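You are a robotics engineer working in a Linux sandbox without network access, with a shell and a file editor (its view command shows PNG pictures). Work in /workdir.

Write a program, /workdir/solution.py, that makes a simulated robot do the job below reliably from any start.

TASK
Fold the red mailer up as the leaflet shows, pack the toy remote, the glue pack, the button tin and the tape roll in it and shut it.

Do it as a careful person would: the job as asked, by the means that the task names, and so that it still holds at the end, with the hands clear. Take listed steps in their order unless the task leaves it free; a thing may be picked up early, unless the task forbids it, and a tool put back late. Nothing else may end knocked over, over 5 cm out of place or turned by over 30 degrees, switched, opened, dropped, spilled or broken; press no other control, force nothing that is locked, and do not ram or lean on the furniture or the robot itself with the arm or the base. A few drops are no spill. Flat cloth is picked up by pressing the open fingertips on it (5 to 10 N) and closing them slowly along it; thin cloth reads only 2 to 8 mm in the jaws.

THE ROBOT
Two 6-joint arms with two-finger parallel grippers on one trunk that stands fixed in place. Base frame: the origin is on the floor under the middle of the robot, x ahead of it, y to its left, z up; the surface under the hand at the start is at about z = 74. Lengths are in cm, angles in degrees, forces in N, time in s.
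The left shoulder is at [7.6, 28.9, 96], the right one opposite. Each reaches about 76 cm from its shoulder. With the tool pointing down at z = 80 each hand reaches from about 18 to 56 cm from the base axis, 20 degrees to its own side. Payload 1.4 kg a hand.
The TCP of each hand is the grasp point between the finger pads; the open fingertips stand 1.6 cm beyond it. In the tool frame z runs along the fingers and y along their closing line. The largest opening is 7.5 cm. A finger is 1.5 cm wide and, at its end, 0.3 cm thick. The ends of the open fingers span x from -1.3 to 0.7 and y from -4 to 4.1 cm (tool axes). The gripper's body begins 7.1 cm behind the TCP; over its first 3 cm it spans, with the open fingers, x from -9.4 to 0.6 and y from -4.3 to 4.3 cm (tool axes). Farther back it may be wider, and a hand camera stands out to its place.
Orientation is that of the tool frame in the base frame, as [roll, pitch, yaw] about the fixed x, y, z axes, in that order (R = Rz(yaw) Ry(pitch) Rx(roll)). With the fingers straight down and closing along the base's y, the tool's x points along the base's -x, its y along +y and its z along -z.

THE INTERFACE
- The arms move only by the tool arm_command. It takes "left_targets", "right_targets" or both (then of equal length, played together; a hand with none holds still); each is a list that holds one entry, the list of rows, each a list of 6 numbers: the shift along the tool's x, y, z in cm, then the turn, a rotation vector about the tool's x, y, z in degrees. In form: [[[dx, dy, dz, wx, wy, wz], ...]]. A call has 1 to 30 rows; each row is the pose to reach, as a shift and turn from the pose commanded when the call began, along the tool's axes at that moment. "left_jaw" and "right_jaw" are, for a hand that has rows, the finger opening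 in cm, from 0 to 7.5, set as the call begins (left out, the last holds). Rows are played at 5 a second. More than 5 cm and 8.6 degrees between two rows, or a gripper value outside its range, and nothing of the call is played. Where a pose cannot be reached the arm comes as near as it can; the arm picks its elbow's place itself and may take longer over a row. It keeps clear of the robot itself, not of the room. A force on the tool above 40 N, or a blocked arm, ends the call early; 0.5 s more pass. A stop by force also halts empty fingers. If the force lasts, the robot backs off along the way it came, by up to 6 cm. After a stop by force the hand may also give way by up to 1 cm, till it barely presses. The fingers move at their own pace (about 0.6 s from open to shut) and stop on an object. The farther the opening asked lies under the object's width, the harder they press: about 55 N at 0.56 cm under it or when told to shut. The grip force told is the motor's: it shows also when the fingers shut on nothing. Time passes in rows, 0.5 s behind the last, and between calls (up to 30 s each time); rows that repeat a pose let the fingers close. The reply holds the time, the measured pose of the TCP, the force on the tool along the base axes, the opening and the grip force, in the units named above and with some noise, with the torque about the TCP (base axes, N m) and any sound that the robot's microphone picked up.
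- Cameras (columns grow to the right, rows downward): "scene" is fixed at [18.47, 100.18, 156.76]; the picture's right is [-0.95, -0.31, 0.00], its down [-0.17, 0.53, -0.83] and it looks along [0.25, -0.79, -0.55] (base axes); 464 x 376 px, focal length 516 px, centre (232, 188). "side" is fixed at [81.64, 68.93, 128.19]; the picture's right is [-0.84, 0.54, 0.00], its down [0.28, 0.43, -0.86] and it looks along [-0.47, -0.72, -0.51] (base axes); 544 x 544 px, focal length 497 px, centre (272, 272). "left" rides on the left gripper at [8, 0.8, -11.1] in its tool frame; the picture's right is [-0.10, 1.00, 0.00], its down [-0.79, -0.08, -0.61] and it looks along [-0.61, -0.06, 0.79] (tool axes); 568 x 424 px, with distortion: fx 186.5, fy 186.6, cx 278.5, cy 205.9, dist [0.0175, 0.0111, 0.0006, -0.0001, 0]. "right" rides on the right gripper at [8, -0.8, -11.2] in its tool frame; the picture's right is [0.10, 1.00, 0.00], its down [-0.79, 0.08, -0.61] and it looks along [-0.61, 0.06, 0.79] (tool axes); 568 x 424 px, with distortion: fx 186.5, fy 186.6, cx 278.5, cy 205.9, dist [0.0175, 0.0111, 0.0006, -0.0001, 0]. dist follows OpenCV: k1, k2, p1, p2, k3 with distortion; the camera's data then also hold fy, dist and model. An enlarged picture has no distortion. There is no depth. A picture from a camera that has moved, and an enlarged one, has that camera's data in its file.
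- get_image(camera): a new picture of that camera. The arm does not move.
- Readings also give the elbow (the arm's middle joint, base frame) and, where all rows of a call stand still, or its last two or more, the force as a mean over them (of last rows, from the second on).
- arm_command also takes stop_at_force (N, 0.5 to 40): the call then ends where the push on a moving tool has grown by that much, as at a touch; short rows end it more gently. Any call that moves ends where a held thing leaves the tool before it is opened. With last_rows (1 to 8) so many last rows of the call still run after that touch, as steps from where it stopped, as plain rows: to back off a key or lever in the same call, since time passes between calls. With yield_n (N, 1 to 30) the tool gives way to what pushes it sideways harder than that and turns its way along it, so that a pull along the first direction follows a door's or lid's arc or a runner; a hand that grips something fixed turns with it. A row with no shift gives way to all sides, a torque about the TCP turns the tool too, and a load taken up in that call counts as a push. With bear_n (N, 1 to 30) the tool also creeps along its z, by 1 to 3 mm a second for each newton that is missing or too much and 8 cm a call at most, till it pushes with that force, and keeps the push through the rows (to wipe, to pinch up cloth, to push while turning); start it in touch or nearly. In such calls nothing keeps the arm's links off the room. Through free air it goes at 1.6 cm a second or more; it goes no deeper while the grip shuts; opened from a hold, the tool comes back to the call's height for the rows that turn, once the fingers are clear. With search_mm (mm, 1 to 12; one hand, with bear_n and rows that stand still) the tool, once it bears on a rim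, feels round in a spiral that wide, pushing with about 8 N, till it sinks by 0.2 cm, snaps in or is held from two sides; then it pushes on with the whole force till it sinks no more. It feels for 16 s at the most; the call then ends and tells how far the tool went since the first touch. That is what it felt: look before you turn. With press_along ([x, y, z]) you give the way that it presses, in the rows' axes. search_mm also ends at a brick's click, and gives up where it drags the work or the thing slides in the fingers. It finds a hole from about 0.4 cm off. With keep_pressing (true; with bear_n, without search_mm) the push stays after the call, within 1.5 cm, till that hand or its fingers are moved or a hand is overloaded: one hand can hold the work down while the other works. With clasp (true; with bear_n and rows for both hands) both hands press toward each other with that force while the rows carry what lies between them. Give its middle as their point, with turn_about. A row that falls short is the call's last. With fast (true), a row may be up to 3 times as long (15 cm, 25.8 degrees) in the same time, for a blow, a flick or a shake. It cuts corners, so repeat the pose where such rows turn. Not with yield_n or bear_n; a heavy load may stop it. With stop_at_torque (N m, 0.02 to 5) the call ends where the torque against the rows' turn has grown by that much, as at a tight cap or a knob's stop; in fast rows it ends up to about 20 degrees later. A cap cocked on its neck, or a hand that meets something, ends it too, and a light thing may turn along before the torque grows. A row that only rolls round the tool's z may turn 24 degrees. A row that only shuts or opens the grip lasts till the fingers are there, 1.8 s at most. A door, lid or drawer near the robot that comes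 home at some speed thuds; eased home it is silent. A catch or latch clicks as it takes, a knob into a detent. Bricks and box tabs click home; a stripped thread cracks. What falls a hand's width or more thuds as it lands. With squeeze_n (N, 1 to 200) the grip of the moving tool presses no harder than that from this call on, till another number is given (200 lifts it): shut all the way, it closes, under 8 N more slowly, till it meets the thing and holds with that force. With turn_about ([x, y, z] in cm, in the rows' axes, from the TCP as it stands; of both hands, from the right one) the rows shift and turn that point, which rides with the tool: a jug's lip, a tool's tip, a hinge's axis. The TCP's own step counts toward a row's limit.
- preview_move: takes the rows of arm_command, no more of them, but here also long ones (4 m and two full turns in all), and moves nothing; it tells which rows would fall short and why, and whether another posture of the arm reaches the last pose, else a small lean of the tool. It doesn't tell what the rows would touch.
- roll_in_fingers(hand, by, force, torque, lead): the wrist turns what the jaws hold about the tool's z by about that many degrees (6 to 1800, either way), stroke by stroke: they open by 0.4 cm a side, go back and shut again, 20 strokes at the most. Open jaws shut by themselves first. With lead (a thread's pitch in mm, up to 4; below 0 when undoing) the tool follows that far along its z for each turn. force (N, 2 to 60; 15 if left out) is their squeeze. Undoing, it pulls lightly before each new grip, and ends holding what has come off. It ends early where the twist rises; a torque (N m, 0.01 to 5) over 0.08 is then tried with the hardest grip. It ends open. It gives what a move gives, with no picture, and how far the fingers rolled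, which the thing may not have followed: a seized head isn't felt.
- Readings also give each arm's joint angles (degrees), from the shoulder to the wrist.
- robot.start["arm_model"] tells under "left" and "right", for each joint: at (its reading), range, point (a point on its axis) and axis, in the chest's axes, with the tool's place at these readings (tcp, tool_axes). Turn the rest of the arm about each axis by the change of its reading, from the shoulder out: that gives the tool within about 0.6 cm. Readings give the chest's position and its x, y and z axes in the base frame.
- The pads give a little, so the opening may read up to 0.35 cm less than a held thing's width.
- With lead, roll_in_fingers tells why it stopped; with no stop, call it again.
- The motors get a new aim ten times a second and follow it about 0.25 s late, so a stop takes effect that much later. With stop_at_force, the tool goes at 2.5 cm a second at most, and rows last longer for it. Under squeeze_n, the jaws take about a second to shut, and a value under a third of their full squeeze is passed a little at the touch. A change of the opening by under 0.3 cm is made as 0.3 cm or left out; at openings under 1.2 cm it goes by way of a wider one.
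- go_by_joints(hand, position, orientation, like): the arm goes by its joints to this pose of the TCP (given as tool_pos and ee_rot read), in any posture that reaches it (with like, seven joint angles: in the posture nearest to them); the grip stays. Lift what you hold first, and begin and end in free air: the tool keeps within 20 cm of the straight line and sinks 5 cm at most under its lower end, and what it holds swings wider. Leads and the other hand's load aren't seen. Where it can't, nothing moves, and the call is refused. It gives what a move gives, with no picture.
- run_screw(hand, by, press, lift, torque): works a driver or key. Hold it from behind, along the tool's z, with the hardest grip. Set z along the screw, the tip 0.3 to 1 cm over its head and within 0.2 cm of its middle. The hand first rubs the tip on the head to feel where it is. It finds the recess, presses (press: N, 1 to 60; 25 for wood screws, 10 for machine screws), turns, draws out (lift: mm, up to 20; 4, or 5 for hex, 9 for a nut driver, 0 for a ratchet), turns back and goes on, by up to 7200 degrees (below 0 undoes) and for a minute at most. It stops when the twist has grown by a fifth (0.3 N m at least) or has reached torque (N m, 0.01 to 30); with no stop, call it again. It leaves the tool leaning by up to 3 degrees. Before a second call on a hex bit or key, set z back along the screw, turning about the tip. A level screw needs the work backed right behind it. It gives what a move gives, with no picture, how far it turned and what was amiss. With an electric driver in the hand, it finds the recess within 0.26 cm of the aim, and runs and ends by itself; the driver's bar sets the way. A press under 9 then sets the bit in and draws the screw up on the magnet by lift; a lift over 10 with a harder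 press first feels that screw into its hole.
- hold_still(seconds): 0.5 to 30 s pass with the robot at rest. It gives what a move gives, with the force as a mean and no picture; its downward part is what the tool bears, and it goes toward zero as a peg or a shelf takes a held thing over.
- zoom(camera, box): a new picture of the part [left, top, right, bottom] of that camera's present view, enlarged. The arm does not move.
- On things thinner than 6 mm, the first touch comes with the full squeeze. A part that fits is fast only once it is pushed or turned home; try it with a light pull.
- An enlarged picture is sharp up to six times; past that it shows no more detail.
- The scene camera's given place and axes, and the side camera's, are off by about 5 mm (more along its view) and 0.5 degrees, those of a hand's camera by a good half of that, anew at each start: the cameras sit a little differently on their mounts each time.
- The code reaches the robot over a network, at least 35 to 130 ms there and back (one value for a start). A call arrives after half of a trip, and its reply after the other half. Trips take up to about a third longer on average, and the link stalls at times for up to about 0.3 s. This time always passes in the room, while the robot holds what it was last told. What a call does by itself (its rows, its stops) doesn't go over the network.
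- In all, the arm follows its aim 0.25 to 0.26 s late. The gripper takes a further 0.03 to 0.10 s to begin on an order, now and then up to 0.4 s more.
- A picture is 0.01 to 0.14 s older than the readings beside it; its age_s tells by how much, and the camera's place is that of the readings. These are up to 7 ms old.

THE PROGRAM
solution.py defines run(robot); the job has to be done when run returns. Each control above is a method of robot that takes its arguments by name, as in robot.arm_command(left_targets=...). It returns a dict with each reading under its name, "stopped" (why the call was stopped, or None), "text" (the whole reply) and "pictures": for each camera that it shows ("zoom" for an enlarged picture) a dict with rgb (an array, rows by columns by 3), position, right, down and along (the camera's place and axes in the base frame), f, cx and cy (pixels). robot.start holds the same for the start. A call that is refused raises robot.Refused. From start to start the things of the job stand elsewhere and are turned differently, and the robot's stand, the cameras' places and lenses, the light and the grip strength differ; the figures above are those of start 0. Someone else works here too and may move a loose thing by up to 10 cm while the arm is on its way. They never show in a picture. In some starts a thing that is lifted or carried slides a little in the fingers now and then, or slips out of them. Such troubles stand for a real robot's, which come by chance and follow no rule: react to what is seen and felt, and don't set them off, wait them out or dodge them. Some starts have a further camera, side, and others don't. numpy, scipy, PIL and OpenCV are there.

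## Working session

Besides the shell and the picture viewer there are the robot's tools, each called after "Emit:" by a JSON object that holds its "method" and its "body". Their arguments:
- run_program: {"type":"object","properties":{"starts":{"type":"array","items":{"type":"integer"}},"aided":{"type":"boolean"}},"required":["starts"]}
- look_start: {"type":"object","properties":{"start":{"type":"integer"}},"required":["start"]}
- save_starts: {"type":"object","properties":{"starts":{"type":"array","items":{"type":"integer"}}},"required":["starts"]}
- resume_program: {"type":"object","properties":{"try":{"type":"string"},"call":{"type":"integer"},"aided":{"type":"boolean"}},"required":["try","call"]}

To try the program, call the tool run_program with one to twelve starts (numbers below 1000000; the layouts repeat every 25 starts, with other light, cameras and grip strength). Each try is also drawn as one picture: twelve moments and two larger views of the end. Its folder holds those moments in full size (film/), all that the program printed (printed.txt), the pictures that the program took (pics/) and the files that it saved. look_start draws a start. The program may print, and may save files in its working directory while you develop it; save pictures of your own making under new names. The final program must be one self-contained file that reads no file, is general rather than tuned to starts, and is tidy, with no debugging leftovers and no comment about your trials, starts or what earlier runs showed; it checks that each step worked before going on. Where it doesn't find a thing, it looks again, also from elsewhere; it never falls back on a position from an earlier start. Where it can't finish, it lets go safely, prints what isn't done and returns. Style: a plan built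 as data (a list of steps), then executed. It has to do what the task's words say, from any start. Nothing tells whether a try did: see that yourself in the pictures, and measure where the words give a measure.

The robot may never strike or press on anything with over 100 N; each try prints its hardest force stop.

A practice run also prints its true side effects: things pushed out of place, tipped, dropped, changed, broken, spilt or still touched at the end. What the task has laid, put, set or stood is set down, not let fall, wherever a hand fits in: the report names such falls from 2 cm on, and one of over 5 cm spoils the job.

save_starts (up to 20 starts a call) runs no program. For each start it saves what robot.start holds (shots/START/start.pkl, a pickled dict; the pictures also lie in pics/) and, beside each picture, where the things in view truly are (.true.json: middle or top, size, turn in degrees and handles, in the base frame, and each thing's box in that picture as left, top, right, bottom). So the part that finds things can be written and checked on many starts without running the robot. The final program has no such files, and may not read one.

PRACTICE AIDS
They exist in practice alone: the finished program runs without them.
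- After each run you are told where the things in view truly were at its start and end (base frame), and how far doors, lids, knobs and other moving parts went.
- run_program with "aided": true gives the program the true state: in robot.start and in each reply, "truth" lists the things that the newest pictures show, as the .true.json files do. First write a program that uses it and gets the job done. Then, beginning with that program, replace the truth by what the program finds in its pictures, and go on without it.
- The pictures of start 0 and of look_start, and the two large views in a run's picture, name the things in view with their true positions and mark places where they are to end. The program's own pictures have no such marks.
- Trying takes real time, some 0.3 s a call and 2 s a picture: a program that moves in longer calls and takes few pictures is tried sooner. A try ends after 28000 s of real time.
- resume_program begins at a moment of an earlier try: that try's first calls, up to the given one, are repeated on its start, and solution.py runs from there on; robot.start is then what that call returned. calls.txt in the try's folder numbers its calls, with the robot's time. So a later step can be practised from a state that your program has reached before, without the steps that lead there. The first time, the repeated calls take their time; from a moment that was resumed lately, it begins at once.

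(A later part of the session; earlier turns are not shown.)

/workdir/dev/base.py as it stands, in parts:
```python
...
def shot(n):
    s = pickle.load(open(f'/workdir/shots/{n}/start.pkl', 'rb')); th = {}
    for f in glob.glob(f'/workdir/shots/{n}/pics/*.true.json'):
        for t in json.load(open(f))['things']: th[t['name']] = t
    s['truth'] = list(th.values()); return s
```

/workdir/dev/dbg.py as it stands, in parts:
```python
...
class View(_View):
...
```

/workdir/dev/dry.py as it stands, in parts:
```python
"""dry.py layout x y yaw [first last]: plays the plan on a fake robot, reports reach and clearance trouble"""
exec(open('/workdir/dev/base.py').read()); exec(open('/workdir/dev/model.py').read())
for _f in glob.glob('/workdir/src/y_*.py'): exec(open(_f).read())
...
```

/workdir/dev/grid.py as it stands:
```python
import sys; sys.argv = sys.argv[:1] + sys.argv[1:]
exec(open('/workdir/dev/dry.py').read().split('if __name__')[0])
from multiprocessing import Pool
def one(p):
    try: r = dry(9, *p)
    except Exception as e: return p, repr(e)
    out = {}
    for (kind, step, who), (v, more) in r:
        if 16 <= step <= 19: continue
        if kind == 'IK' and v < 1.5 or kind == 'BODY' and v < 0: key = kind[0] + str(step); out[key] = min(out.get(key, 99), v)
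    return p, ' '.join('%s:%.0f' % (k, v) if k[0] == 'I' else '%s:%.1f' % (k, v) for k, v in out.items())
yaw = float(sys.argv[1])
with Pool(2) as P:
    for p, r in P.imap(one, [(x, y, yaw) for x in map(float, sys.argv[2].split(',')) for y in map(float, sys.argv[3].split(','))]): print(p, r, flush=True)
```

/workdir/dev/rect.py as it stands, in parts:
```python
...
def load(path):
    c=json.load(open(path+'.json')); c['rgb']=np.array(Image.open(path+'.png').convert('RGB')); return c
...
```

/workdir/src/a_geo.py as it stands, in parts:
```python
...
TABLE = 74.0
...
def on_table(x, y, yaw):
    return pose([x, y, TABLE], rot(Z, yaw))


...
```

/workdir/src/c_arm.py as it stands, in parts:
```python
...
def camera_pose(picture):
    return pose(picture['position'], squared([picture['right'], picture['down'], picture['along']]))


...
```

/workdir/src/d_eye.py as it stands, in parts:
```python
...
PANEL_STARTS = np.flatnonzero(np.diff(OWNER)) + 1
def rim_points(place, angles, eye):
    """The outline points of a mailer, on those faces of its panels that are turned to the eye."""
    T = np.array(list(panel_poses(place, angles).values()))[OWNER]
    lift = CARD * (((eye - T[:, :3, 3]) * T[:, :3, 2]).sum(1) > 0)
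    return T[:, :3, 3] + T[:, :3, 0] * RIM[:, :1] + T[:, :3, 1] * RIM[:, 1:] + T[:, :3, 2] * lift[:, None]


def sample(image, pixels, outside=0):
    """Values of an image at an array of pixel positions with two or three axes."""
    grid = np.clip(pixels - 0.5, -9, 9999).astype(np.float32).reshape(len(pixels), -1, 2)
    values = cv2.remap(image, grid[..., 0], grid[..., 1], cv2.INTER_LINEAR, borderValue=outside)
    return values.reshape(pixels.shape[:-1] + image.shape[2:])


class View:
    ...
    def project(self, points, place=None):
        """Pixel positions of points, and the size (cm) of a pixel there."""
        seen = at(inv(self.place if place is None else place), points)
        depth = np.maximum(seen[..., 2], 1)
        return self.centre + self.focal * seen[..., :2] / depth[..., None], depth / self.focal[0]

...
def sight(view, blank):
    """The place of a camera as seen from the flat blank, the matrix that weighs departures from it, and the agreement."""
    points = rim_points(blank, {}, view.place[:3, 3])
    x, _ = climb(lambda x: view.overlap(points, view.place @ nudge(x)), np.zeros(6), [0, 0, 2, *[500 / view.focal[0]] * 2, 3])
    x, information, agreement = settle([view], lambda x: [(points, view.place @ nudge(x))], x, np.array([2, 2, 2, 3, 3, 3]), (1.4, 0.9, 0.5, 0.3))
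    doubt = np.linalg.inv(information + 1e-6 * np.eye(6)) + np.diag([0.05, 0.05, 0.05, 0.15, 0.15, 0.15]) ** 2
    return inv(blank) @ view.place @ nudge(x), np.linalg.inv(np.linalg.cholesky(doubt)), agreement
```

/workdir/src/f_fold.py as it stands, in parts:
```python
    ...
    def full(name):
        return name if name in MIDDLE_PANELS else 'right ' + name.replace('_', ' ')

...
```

View /workdir/runs/070_start0/film.png

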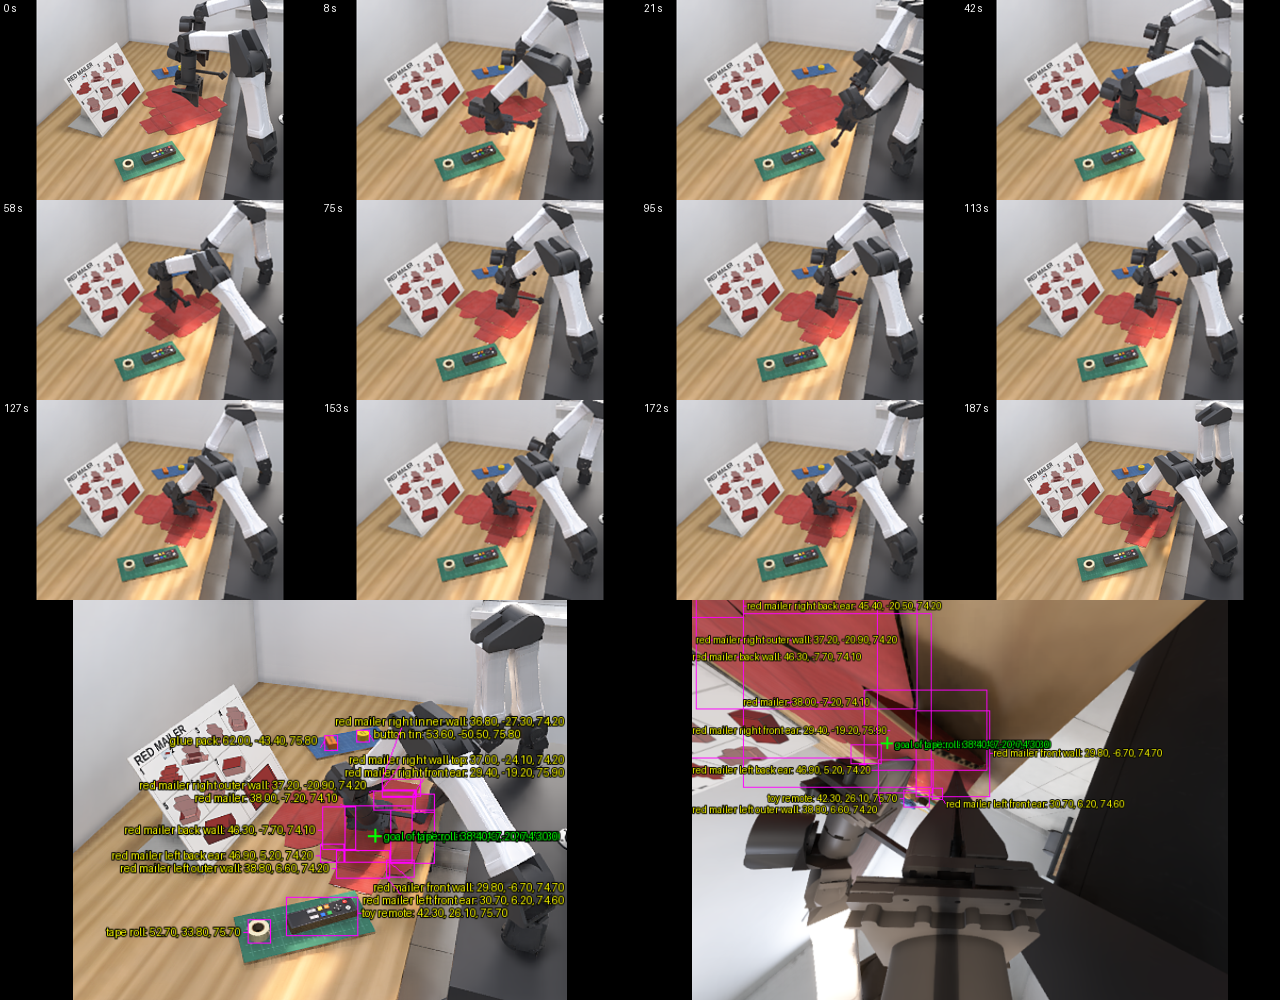

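```bash
cd /workdir; cat dev/base.py dev/top.py dev/rect.py | cut -c1-260; python3 - <<'E'
import json,glob
for n in (0,3):
    seen={}
    for f in glob.glob(f'shots/{n}/pics/*.true.json'):
        d=json.load(open(f)); d=d if isinstance(d,list) else d.get('things',d)
        for t in d:
            if not t['name'].startswith('red mailer '): seen[(t['name'],tuple(t.get('centre',t.get('top',[]))))]=t
    for k,t in seen.items(): print(n,{a:b for a,b in t.items() if a!='box'})
E
```

```text
import sys, pickle, json, glob, os
for _f in sorted(glob.glob('/workdir/src/[a-x]_*.py')): exec(compile(open(_f).read(), _f, 'exec'))
np.set_printoptions(precision=2, suppress=True, linewidth=200)
def shot(n):
    s = pickle.load(open(f'/workdir/shots/{n}/start.pkl', 'rb')); th = {}
    for f in glob.glob(f'/workdir/shots/{n}/pics/*.true.json'):
        for t in json.load(open(f))['things']: th[t['name']] = t
    s['truth'] = list(th.values()); return s
from rect import *
ims=[]
for s in range(25):
    d=pickle.load(open(f'../shots/{s}/start.pkl','rb')); c=d['pictures']['scene']
    M=pose([0,0,74],rot([0,0,1],-90)); b=(-60,60,12,92,0.32)
    im=rectify(c,campose(c),M,*b,z=0.1)
    for x in (20,40,60,80):
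        y=int((92-x)/0.32); cv2.line(im,(0,y),(374,y),(0,255,255),1); cv2.putText(im,str(x),(0,y-2),0,0.35,(0,0,0),1)
    for u in (-25,0,25): cv2.line(im,(int((u+60)/0.32),0),(int((u+60)/0.32),250),(0,255,255),1)
    cv2.putText(im,str(s),(330,20),0,0.7,(255,0,255),2); ims.append(im)
Image.fromarray(np.vstack([np.hstack(ims[i:i+5]) for i in range(0,25,5)])).save('/tmp/a.png')
from lib0 import *
import json
def load(path):
    c=json.load(open(path+'.json')); c['rgb']=np.array(Image.open(path+'.png').convert('RGB')); return c
def campose(c):
    u,_,v=np.linalg.svd(np.column_stack([c['right'],c['down'],c['along']])); return pose(c['position'],u@v)
def proj(c,T,P):
    q=at(inv(T),P); x=q[...,0]/q[...,2]; y=q[...,1]/q[...,2]
    if 'dist' in c:
        k1,k2,p1,p2,k3=c['dist']; r=x*x+y*y; g=1+k1*r+k2*r*r+k3*r**3
        x,y=x*g+2*p1*x*y+p2*(r+2*x*x),y*g+p1*(r+2*y*y)+2*p2*x*y
    return np.stack([c['cx']+c['f']*x,c['cy']+c.get('fy',c['f'])*y],-1)
def rectify(c,T,M,u0,u1,v0,v1,s,z=0.3):
    U,V=np.meshgrid(np.arange(u0,u1,s),np.arange(v1,v0,-s))
    px=proj(c,T,at(M,np.stack([U,V,0*U+z],-1))).astype(np.float32)-0.5
    return cv2.remap(c['rgb'],px[...,0],px[...,1],cv2.INTER_CUBIC)
def grid(im,u0,u1,v0,v1,s,step=2):
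    im=im.copy()
    for u in np.arange(np.ceil(u0/step)*step,u1,step):
        for v in np.arange(np.ceil(v0/step)*step,v1,step):
            cv2.drawMarker(im,(int(round((u-u0)/s)),int(round((v1-v)/s))),(0,255,255),cv2.MARKER_CROSS,5,1)
        cv2.putText(im,'%d'%u,(int((u-u0)/s)-5,12),0,0.4,(0,0,0),1)
    for v in np.arange(np.ceil(v0/step)*step,v1,step): cv2.putText(im,'%d'%v,(0,int((v1-v)/s)+4),0,0.4,(0,0,0),1)
    return im
if __name__=='__main__':
    M=pose([39.1,-5.5,74.0],rot([0,0,1],-83.7))
    c=load('../runs/003_start1/pics/006_zoom'); T=campose(c)
    # refine the camera by a few hand-picked pairs later
    b=(-26,26,-14,29,0.04)
    Image.fromarray(grid(rectify(c,T,M,*b),*b)).save('/tmp/a.png')
0 {'name': 'red mailer', 'centre': [40.5, -7.3, 74.1], 'size': [21.6, 10.8, 0.3], 'yaw': -133.0, 'tilt': 0, 'foot_top_z': [74.0, 74.3]}
0 {'name': 'toy remote', 'centre': [43.7, 24.8, 75.7], 'size': [14.0, 4.0, 1.8], 'yaw': -135.0, 'tilt': 0, 'foot_top_z': [74.8, 76.6]}
0 {'name': 'glue pack', 'centre': [62.0, -43.4, 75.8], 'size': [5.8, 2.6, 2.0], 'yaw': -58.0, 'tilt': 0, 'foot_top_z': [74.8, 76.8]}
0 {'name': 'button tin', 'centre': [53.6, -50.5, 75.8], 'size': [3.9, 3.9, 2.0], 'yaw': -50.0, 'tilt': 0, 'foot_top_z': [74.8, 76.8]}
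0 {'name': 'tape roll', 'centre': [53.2, 33.6, 75.7], 'size': [4.1, 4.1, 1.9], 'yaw': -47.0, 'tilt': 0, 'foot_top_z': [74.8, 76.7]}
3 {'name': 'red mailer', 'centre': [38.8, -1.6, 74.1], 'size': [21.6, 10.8, 0.3], 'yaw': -68.0, 'tilt': 0, 'foot_top_z': [74.0, 74.3]}
3 {'name': 'toy remote', 'centre': [60.8, 41.3, 75.7], 'size': [14.0, 4.0, 1.8], 'yaw': 68.0, 'tilt': 0, 'foot_top_z': [74.8, 76.6]}
3 {'name': 'glue pack', 'centre': [45.5, -34.9, 75.8], 'size': [5.8, 2.6, 2.0], 'yaw': -104.0, 'tilt': 0, 'foot_top_z': [74.8, 76.8]}
3 {'name': 'button tin', 'centre': [34.5, -33.7, 75.8], 'size': [3.9, 3.9, 2.0], 'yaw': -96.0, 'tilt': 0, 'foot_top_z': [74.8, 76.8]}
3 {'name': 'tape roll', 'centre': [55.5, 29.4, 75.7], 'size': [4.1, 4.1, 1.9], 'yaw': 156.0, 'tilt': 0, 'foot_top_z': [74.8, 76.7]}
3 {'name': 'goods board', 'centre': [39.5, -34.2, 74.4], 'size': [12.0, 26.0, 0.8], 'yaw': -96.0, 'tilt': 0, 'foot_top_z': [74.0, 74.8]}
```

```bash
cd /workdir; cat > dev/top2.py <<'E'
exec(open('/workdir/dev/base.py').read())
from PIL import Image
ims=[]; s=0.3
xs, ys = np.arange(80, 14, -s), np.arange(56, -56, -s)
G = np.stack([*np.meshgrid(xs, ys, indexing='ij'), np.full((len(xs), len(ys)), TABLE + 0.2)], -1)
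for n in range(25):
    S = shot(n); th = {t['name']: t for t in S['truth']}; m = th['red mailer']; M = on_table(*m['centre'][:2], m['yaw'])
    v = View('scene', S['pictures']['scene'], camera_pose(S['pictures']['scene'])); v.place = M @ sight(v, M)[0]
    im = sample(v.colour, v.project(G)[0]).astype(np.uint8).copy()
    px = lambda P: np.round(np.stack([(56 - P[:, 1]) / s, (80 - P[:, 0]) / s], -1)).astype(np.int32)
    for o in np.split(px(rim_points(on_table(39.5, 0, -90), {}, 99 * Z)), PANEL_STARTS): cv2.polylines(im, [o], True, (0, 255, 255), 1)
    cv2.putText(im, '%d (%.0f %.0f %.0f)' % (n, *m['centre'][:2], m['yaw'] + 90), (2, 14), 0, 0.5, (0, 0, 255), 2); ims.append(im)
Image.fromarray(np.vstack([np.hstack(ims[i:i+5]) for i in range(0,25,5)])).save('/tmp/a.png')
E
python3 dev/top2.py
```

```text
(no output)
```

View /tmp/a.png

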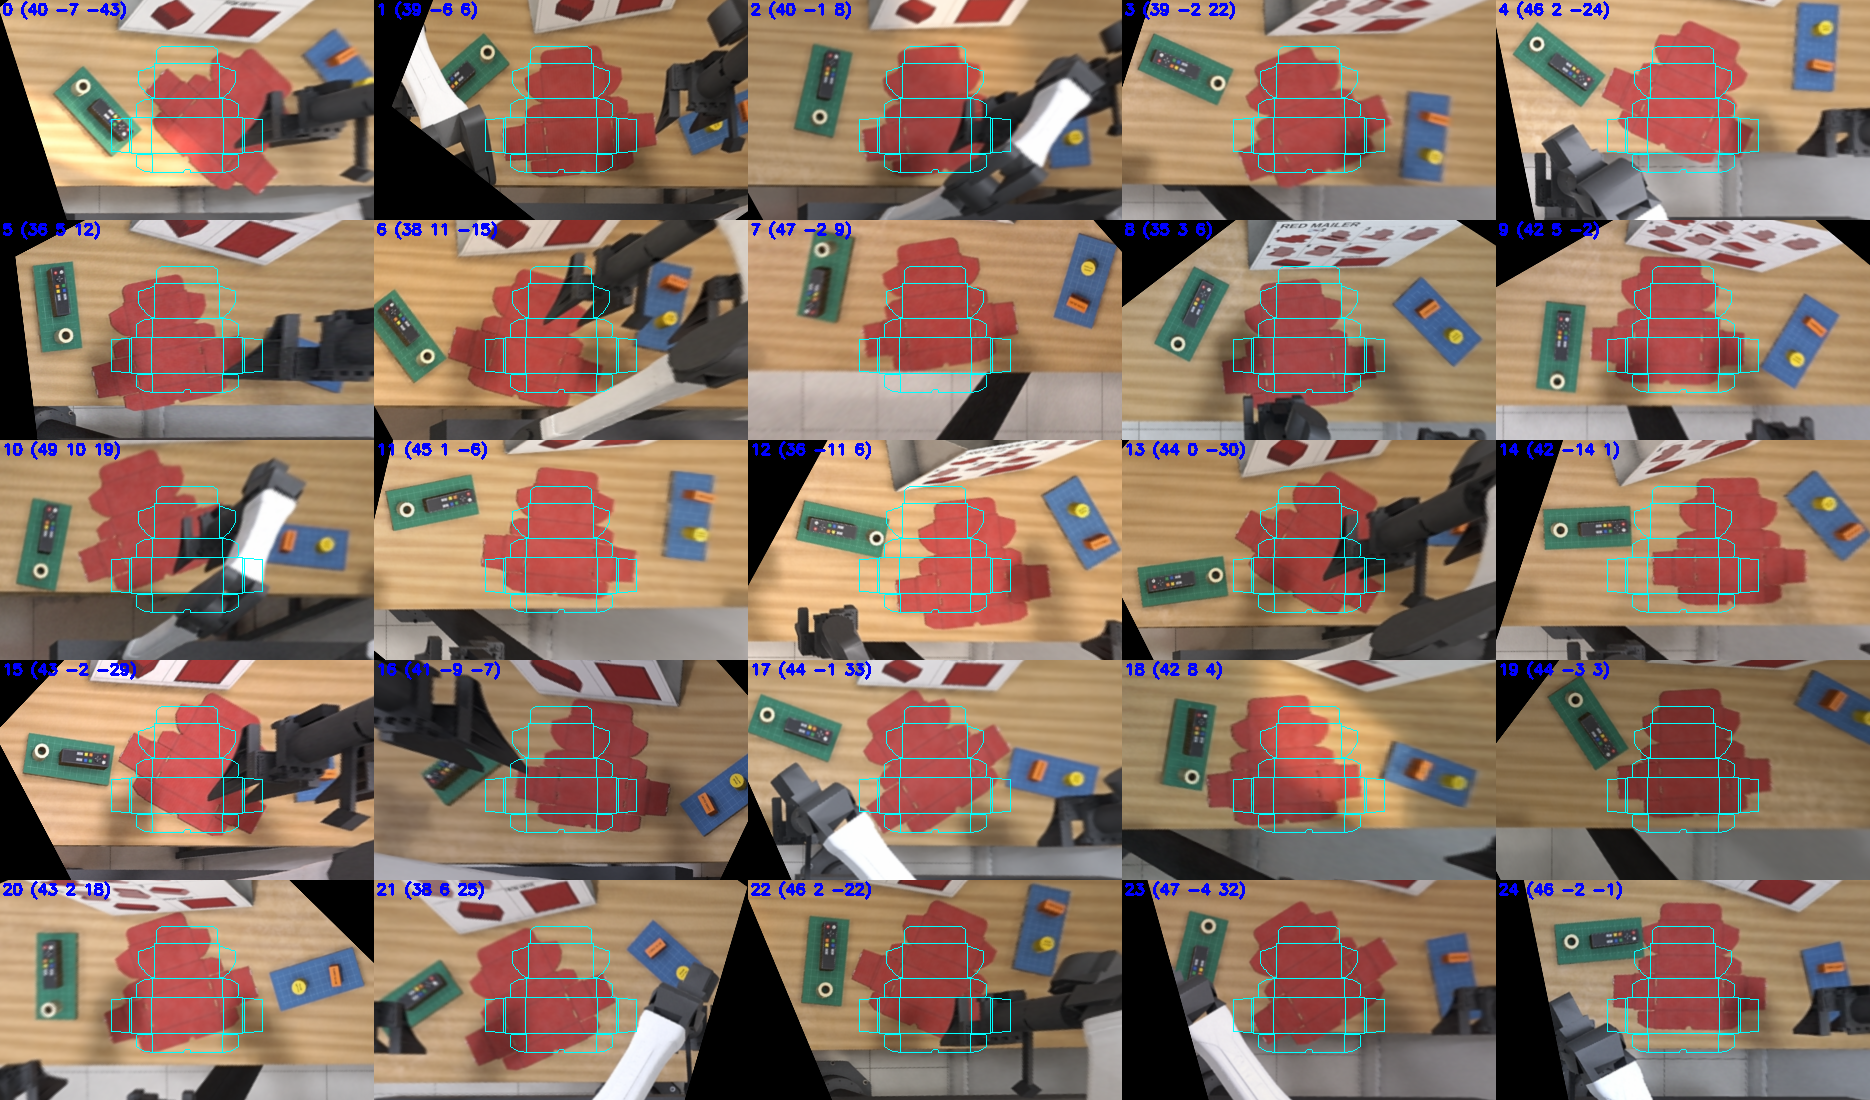

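```bash
cd /workdir; grep -v "^  \[" runs/070_start3/log.txt | cut -c1-170 | head -50; grep "square_up:17\|lift_ear:23\|scoop_front\|stand_front:7\|loosen" runs/070_start3/log.txt | grep "^  \[" | cut -c1-170; python3 dev/grid.py -99 38,39,40 -8,-6; python3 dev/grid.py -84 39,41 -3,3
```

```text
== 0 find the blank and calibrate the hands on it call 0 t 0
  cal 23 misfit med 1.4 max 3.4 gauge [0.35 0.28 0.  ] 0.7 t 7.4
== 1 square the blank up call 35 t 44
  <38 locate square_up:5 t=44> (39.2 -1.3 -67) ag 0.96  d(-0.0 -0.1 -0) | err
  <44 locate square_up:5 t=54> (39.6 -0.3 -74) ag 0.98  d(-0.0 -0.1 -0) | err
  <50 locate square_up:5 t=62> (39.5 -0.1 -77) ag 0.97  d(0.0 -0.1 0) | err
  <56 locate square_up:5 t=71> (39.5 -0.1 -77) ag 0.98  d(-0.0 -0.1 -0) | err
  <62 locate square_up:5 t=80> (39.4 0.0 -78) ag 0.98  d(0.0 -0.1 0) | err
  <68 locate square_up:5 t=89> (39.4 0.0 -79) ag 0.98  d(0.0 -0.1 0) | err
  <74 locate square_up:5 t=97> (39.4 0.0 -79) ag 0.98  d(0.0 -0.1 -0) | err
  <80 locate square_up:20 t=106> (39.4 0.0 -79) ag 0.98  d(0.0 -0.1 0) | err
== 2 lift the right front ear call 81 t 108
  <89 locate lift_ear:16 t=114> (39.3 -0.1 -79) ag 0.84  d(-0.1 -0.1 0) | err RFE+6
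  <100 locate lift_ear:16 t=125> (39.3 -0.1 -79) ag 0.85 RFE=10 d(-0.1 -0.0 0) | err RFE+8
== 3 lift the front wall call 101 t 127
  IK lift_front:19 right margin -0 [15. 70. 59. 88. 64.  8.]
  <117 locate lift_front:23 t=145> (39.3 -0.1 -79) ag 0.84 front=15 RFE=32 d(-0.0 -0.0 0) | err RFE+13
== 4 stand the front wall up call 118 t 147
  <129 locate scoop_front:25<stand_front:3 t=160> (39.3 -0.1 -79) ag 0.83 front=31 RFE=32 d(-0.1 -0.0 0) | err RFE+9
  <147 locate stand_front:12 t=191> (39.6 0.0 -79) ag 0.91 front=74 RFE=12 d(-0.0 -0.1 -0) | err
== 5 fold the left front ear in call 154 t 196
  <159 locate fold_front_ear:9 t=197> (40.0 0.2 -79) ag 0.92 front=88 RFE=12 d(0.0 -0.1 -0) | err front-2 RFE-4
  IK fold_front_ear:11 left margin -2 [ 31.  12. 116.  56. 100. 120.]
  IK fold_front_ear:11 left margin -5 [ 31.  13. 115.  57. 100. 123.]
  IK fold_front_ear:11 left margin -6 [ 32.  13. 115.  57. 100. 124.]
  IK fold_front_ear:12 left margin -6 [ 32.  15. 117.  53. 100. 124.]
  IK fold_front_ear:12 left margin -6 [ 32.  17. 119.  50. 100. 124.]
  IK fold_front_ear:12 left margin -6 [ 31.  20. 121.  46. 100. 124.]
  IK fold_front_ear:12 left margin -5 [ 31.  22. 122.  42. 100. 123.]
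  IK fold_front_ear:12 left margin -5 [ 31.  24. 123.  39. 100. 123.]
  IK fold_front_ear:12 left margin -5 [ 31.  24. 123.  38. 100. 123.]
  IK fold_front_ear:12 left margin -5 [ 31.  25. 123.  38. 100. 123.]
  IK fold_front_ear:13 left margin -5 [ 31.  25. 123.  38. 100. 123.]
  IK fold_front_ear:14 left margin -5 [ 31.  25. 123.  38. 100. 123.]
  <173 locate fold_front_ear:18 t=220> (39.6 0.3 -78) ag 0.85 front=88 LFE=87 RFE=12 d(-0.0 -0.0 -0) | err front+2 RFE-2
== 6 fold the left back ear in call 174 t 221
  <190 locate fold_back_ear:18 t=240> (39.7 -0.2 -79) ag 0.90 front=93 LFE=87 LBE=87 RFE=12 d(-0.1 -0.1 0) | err front-2 LBE-4 LFE-13 RFE-2
== 7 loosen the left side call 191 t 242
  <206 locate loosen_strip:16 t=259> (39.4 -0.7 -80) ag 0.89 front=92 LFE=87 LBE=87 LT=9 RFE=12 d(-0.1 -0.1 -0) | err LFE-19 LI+2 LO+2 LT-5
Traceback (most recent call last):
  File "solution.py", line 994, in loosen_strip
    need(strip_end(job, side)[2] > 1.2, 'the side strip stays flat')
    ~~~~^^^^^^^^^^^^^^^^^^^^^^^^^^^^^^^^^^^^^^^^^^^^^^^^^^^^^^^^^^^^
  File "solution.py", line 169, in need
    raise Failed(complaint)
<run_path>.Failed: the side strip stays flat

  [40 square_up:17]  d(-0.8 0.6 -7) |l e[0.2, -0.2, -0.1] w0.00 |r e[0.2, -0.1, -0.2] w0.00
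  [46 square_up:17]  d(-0.2 -0.2 -2) |l e[0.2, -0.2, -0.1] w0.00 |r e[0.1, 0.0, -0.0] w0.00
  [52 square_up:17]  d(-0.1 -0.1 -1) |l e[0.2, -0.1, -0.1] w0.00 |r e[0.1, 0.1, -0.1] w0.00
  [58 square_up:17]  d(-0.1 -0.2 -1) |l e[0.2, -0.1, 0.1] w0.00 |r e[0.1, -0.1, -0.1] w0.00
  [64 square_up:17]  d(0.0 -0.1 0) |l e[0.2, -0.2, 0.1] w0.00 |r e[0.0, 0.3, 0.5] w0.00
  [70 square_up:17]  d(0.0 -0.1 -1) |l e[0.2, -0.2, 0.0] w0.00 |r e[0.1, 0.1, -0.1] w0.00
  [76 square_up:17]  d(0.0 -0.1 -0) |l e[0.3, -0.2, 0.3] w0.00 |r e[0.0, 0.1, -0.0] w0.00
  [95 lift_ear:23] RFE=30 d(-0.1 -0.1 0) |r e[-0.2, 0.1, 0.1] w4.49
  [120 scoop_front:13<stand_front:3] front=15 RFE=32 d(-0.0 -0.0 0) |r e[0.0, -0.2, -0.0] w4.03
  [122 scoop_front:17<stand_front:3] front=15 RFE=32 d(-0.0 -0.0 0) |r e[0.0, 0.0, -0.0] w4.03
  [124 scoop_front:18<stand_front:3] front=64 RFE=32 d(-0.0 -0.0 0) |r e[0.0, -0.1, 0.2] w4.06 |l e[0.1, -0.1, 0.4] w0.00
  [126 scoop_front:22<stand_front:3] front=31 RFE=32 d(-0.0 -0.0 0) |r e[-0.1, 0.1, 0.0] w4.03 |l e[0.2, 0.1, 0.5] w0.00
  [131 scoop_front:17<stand_front:3] front=25 RFE=32 d(-0.1 -0.0 0) |r e[-0.0, -0.5, -0.2] w2.81
  [133 scoop_front:18<stand_front:3] front=61 RFE=32 d(-0.1 -0.0 0) |r e[-0.1, -0.1, -0.1] w2.87 |l e[0.0, -0.1, 0.4] w0.00
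  [135 scoop_front:27<stand_front:3] front=59 RFE=32 d(-0.0 0.2 1) |r e[-0.0, 0.3, 0.0] w0.26
  [137 scoop_front:28<stand_front:3] front=58 RFE=32 d(-0.0 0.2 1) |l e[-0.1, 0.1, -0.0] w0.00 |r e[0.0, 0.4, 0.0] w0.26
  [139 stand_front:7] front=126 d(-0.1 0.3 0) |r e[-0.2, 0.4, 0.2] w0.26
  [193 hold_wall:8<loosen_strip:7] front=89 LFE=87 LBE=87 RFE=12 d(-0.1 -0.1 0) |r e[-0.1, -0.1, 0.1] w0.26
  [195 loosen_strip:8] front=78 LFE=87 LBE=87 RFE=12 d(0.3 -0.2 0) up3.0/7 |l e[-0.1, -0.1, -0.2] w0.00 |r e[0.1, -0.3, -0.2] w0.26
  [197 loosen_strip:9] front=78 LFE=87 LBE=87 RFE=12 d(0.4 -0.2 0) up2.9/7 |l e[-0.1, 0.1, -0.1] w0.00
  [199 loosen_strip:10] front=91 LFE=87 LBE=87 LO=7 LT=4 LI=4 RFE=12 d(0.4 -0.4 -1) |r e[0.3, -0.2, 0.2] w0.26
  [201 loosen_strip:11] front=91 LFE=87 LBE=87 LO=14 LT=24 LI=14 RFE=12 d(0.4 -0.4 -1) |l e[-0.3, 0.0, 0.2] w0.00
  [202 loosen_strip:12]  |l e[0.1, 0.1, 0.0] w0.00
  [203 loosen_strip:13]  |l e[0.2, -0.2, -0.0] w0.00
(38.0, -8.0, -99.0) B3:-0.5 I4:-3 I6:-9
(38.0, -6.0, -99.0) B3:-0.6 I4:0 B4:-0.1 I6:-1
(39.0, -8.0, -99.0) I4:-1 I6:-16 I11:1
(39.0, -6.0, -99.0) I6:-8
(40.0, -8.0, -99.0) I4:1 I6:-23 I11:-5
(40.0, -6.0, -99.0) I6:-14
(39.0, -3.0, -84.0) I5:-3
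(39.0, 3.0, -84.0) I11:-4
(41.0, -3.0, -84.0) I5:-1 I11:0
(41.0, 3.0, -84.0) I9:-4 I11:-18 I22:-2
```

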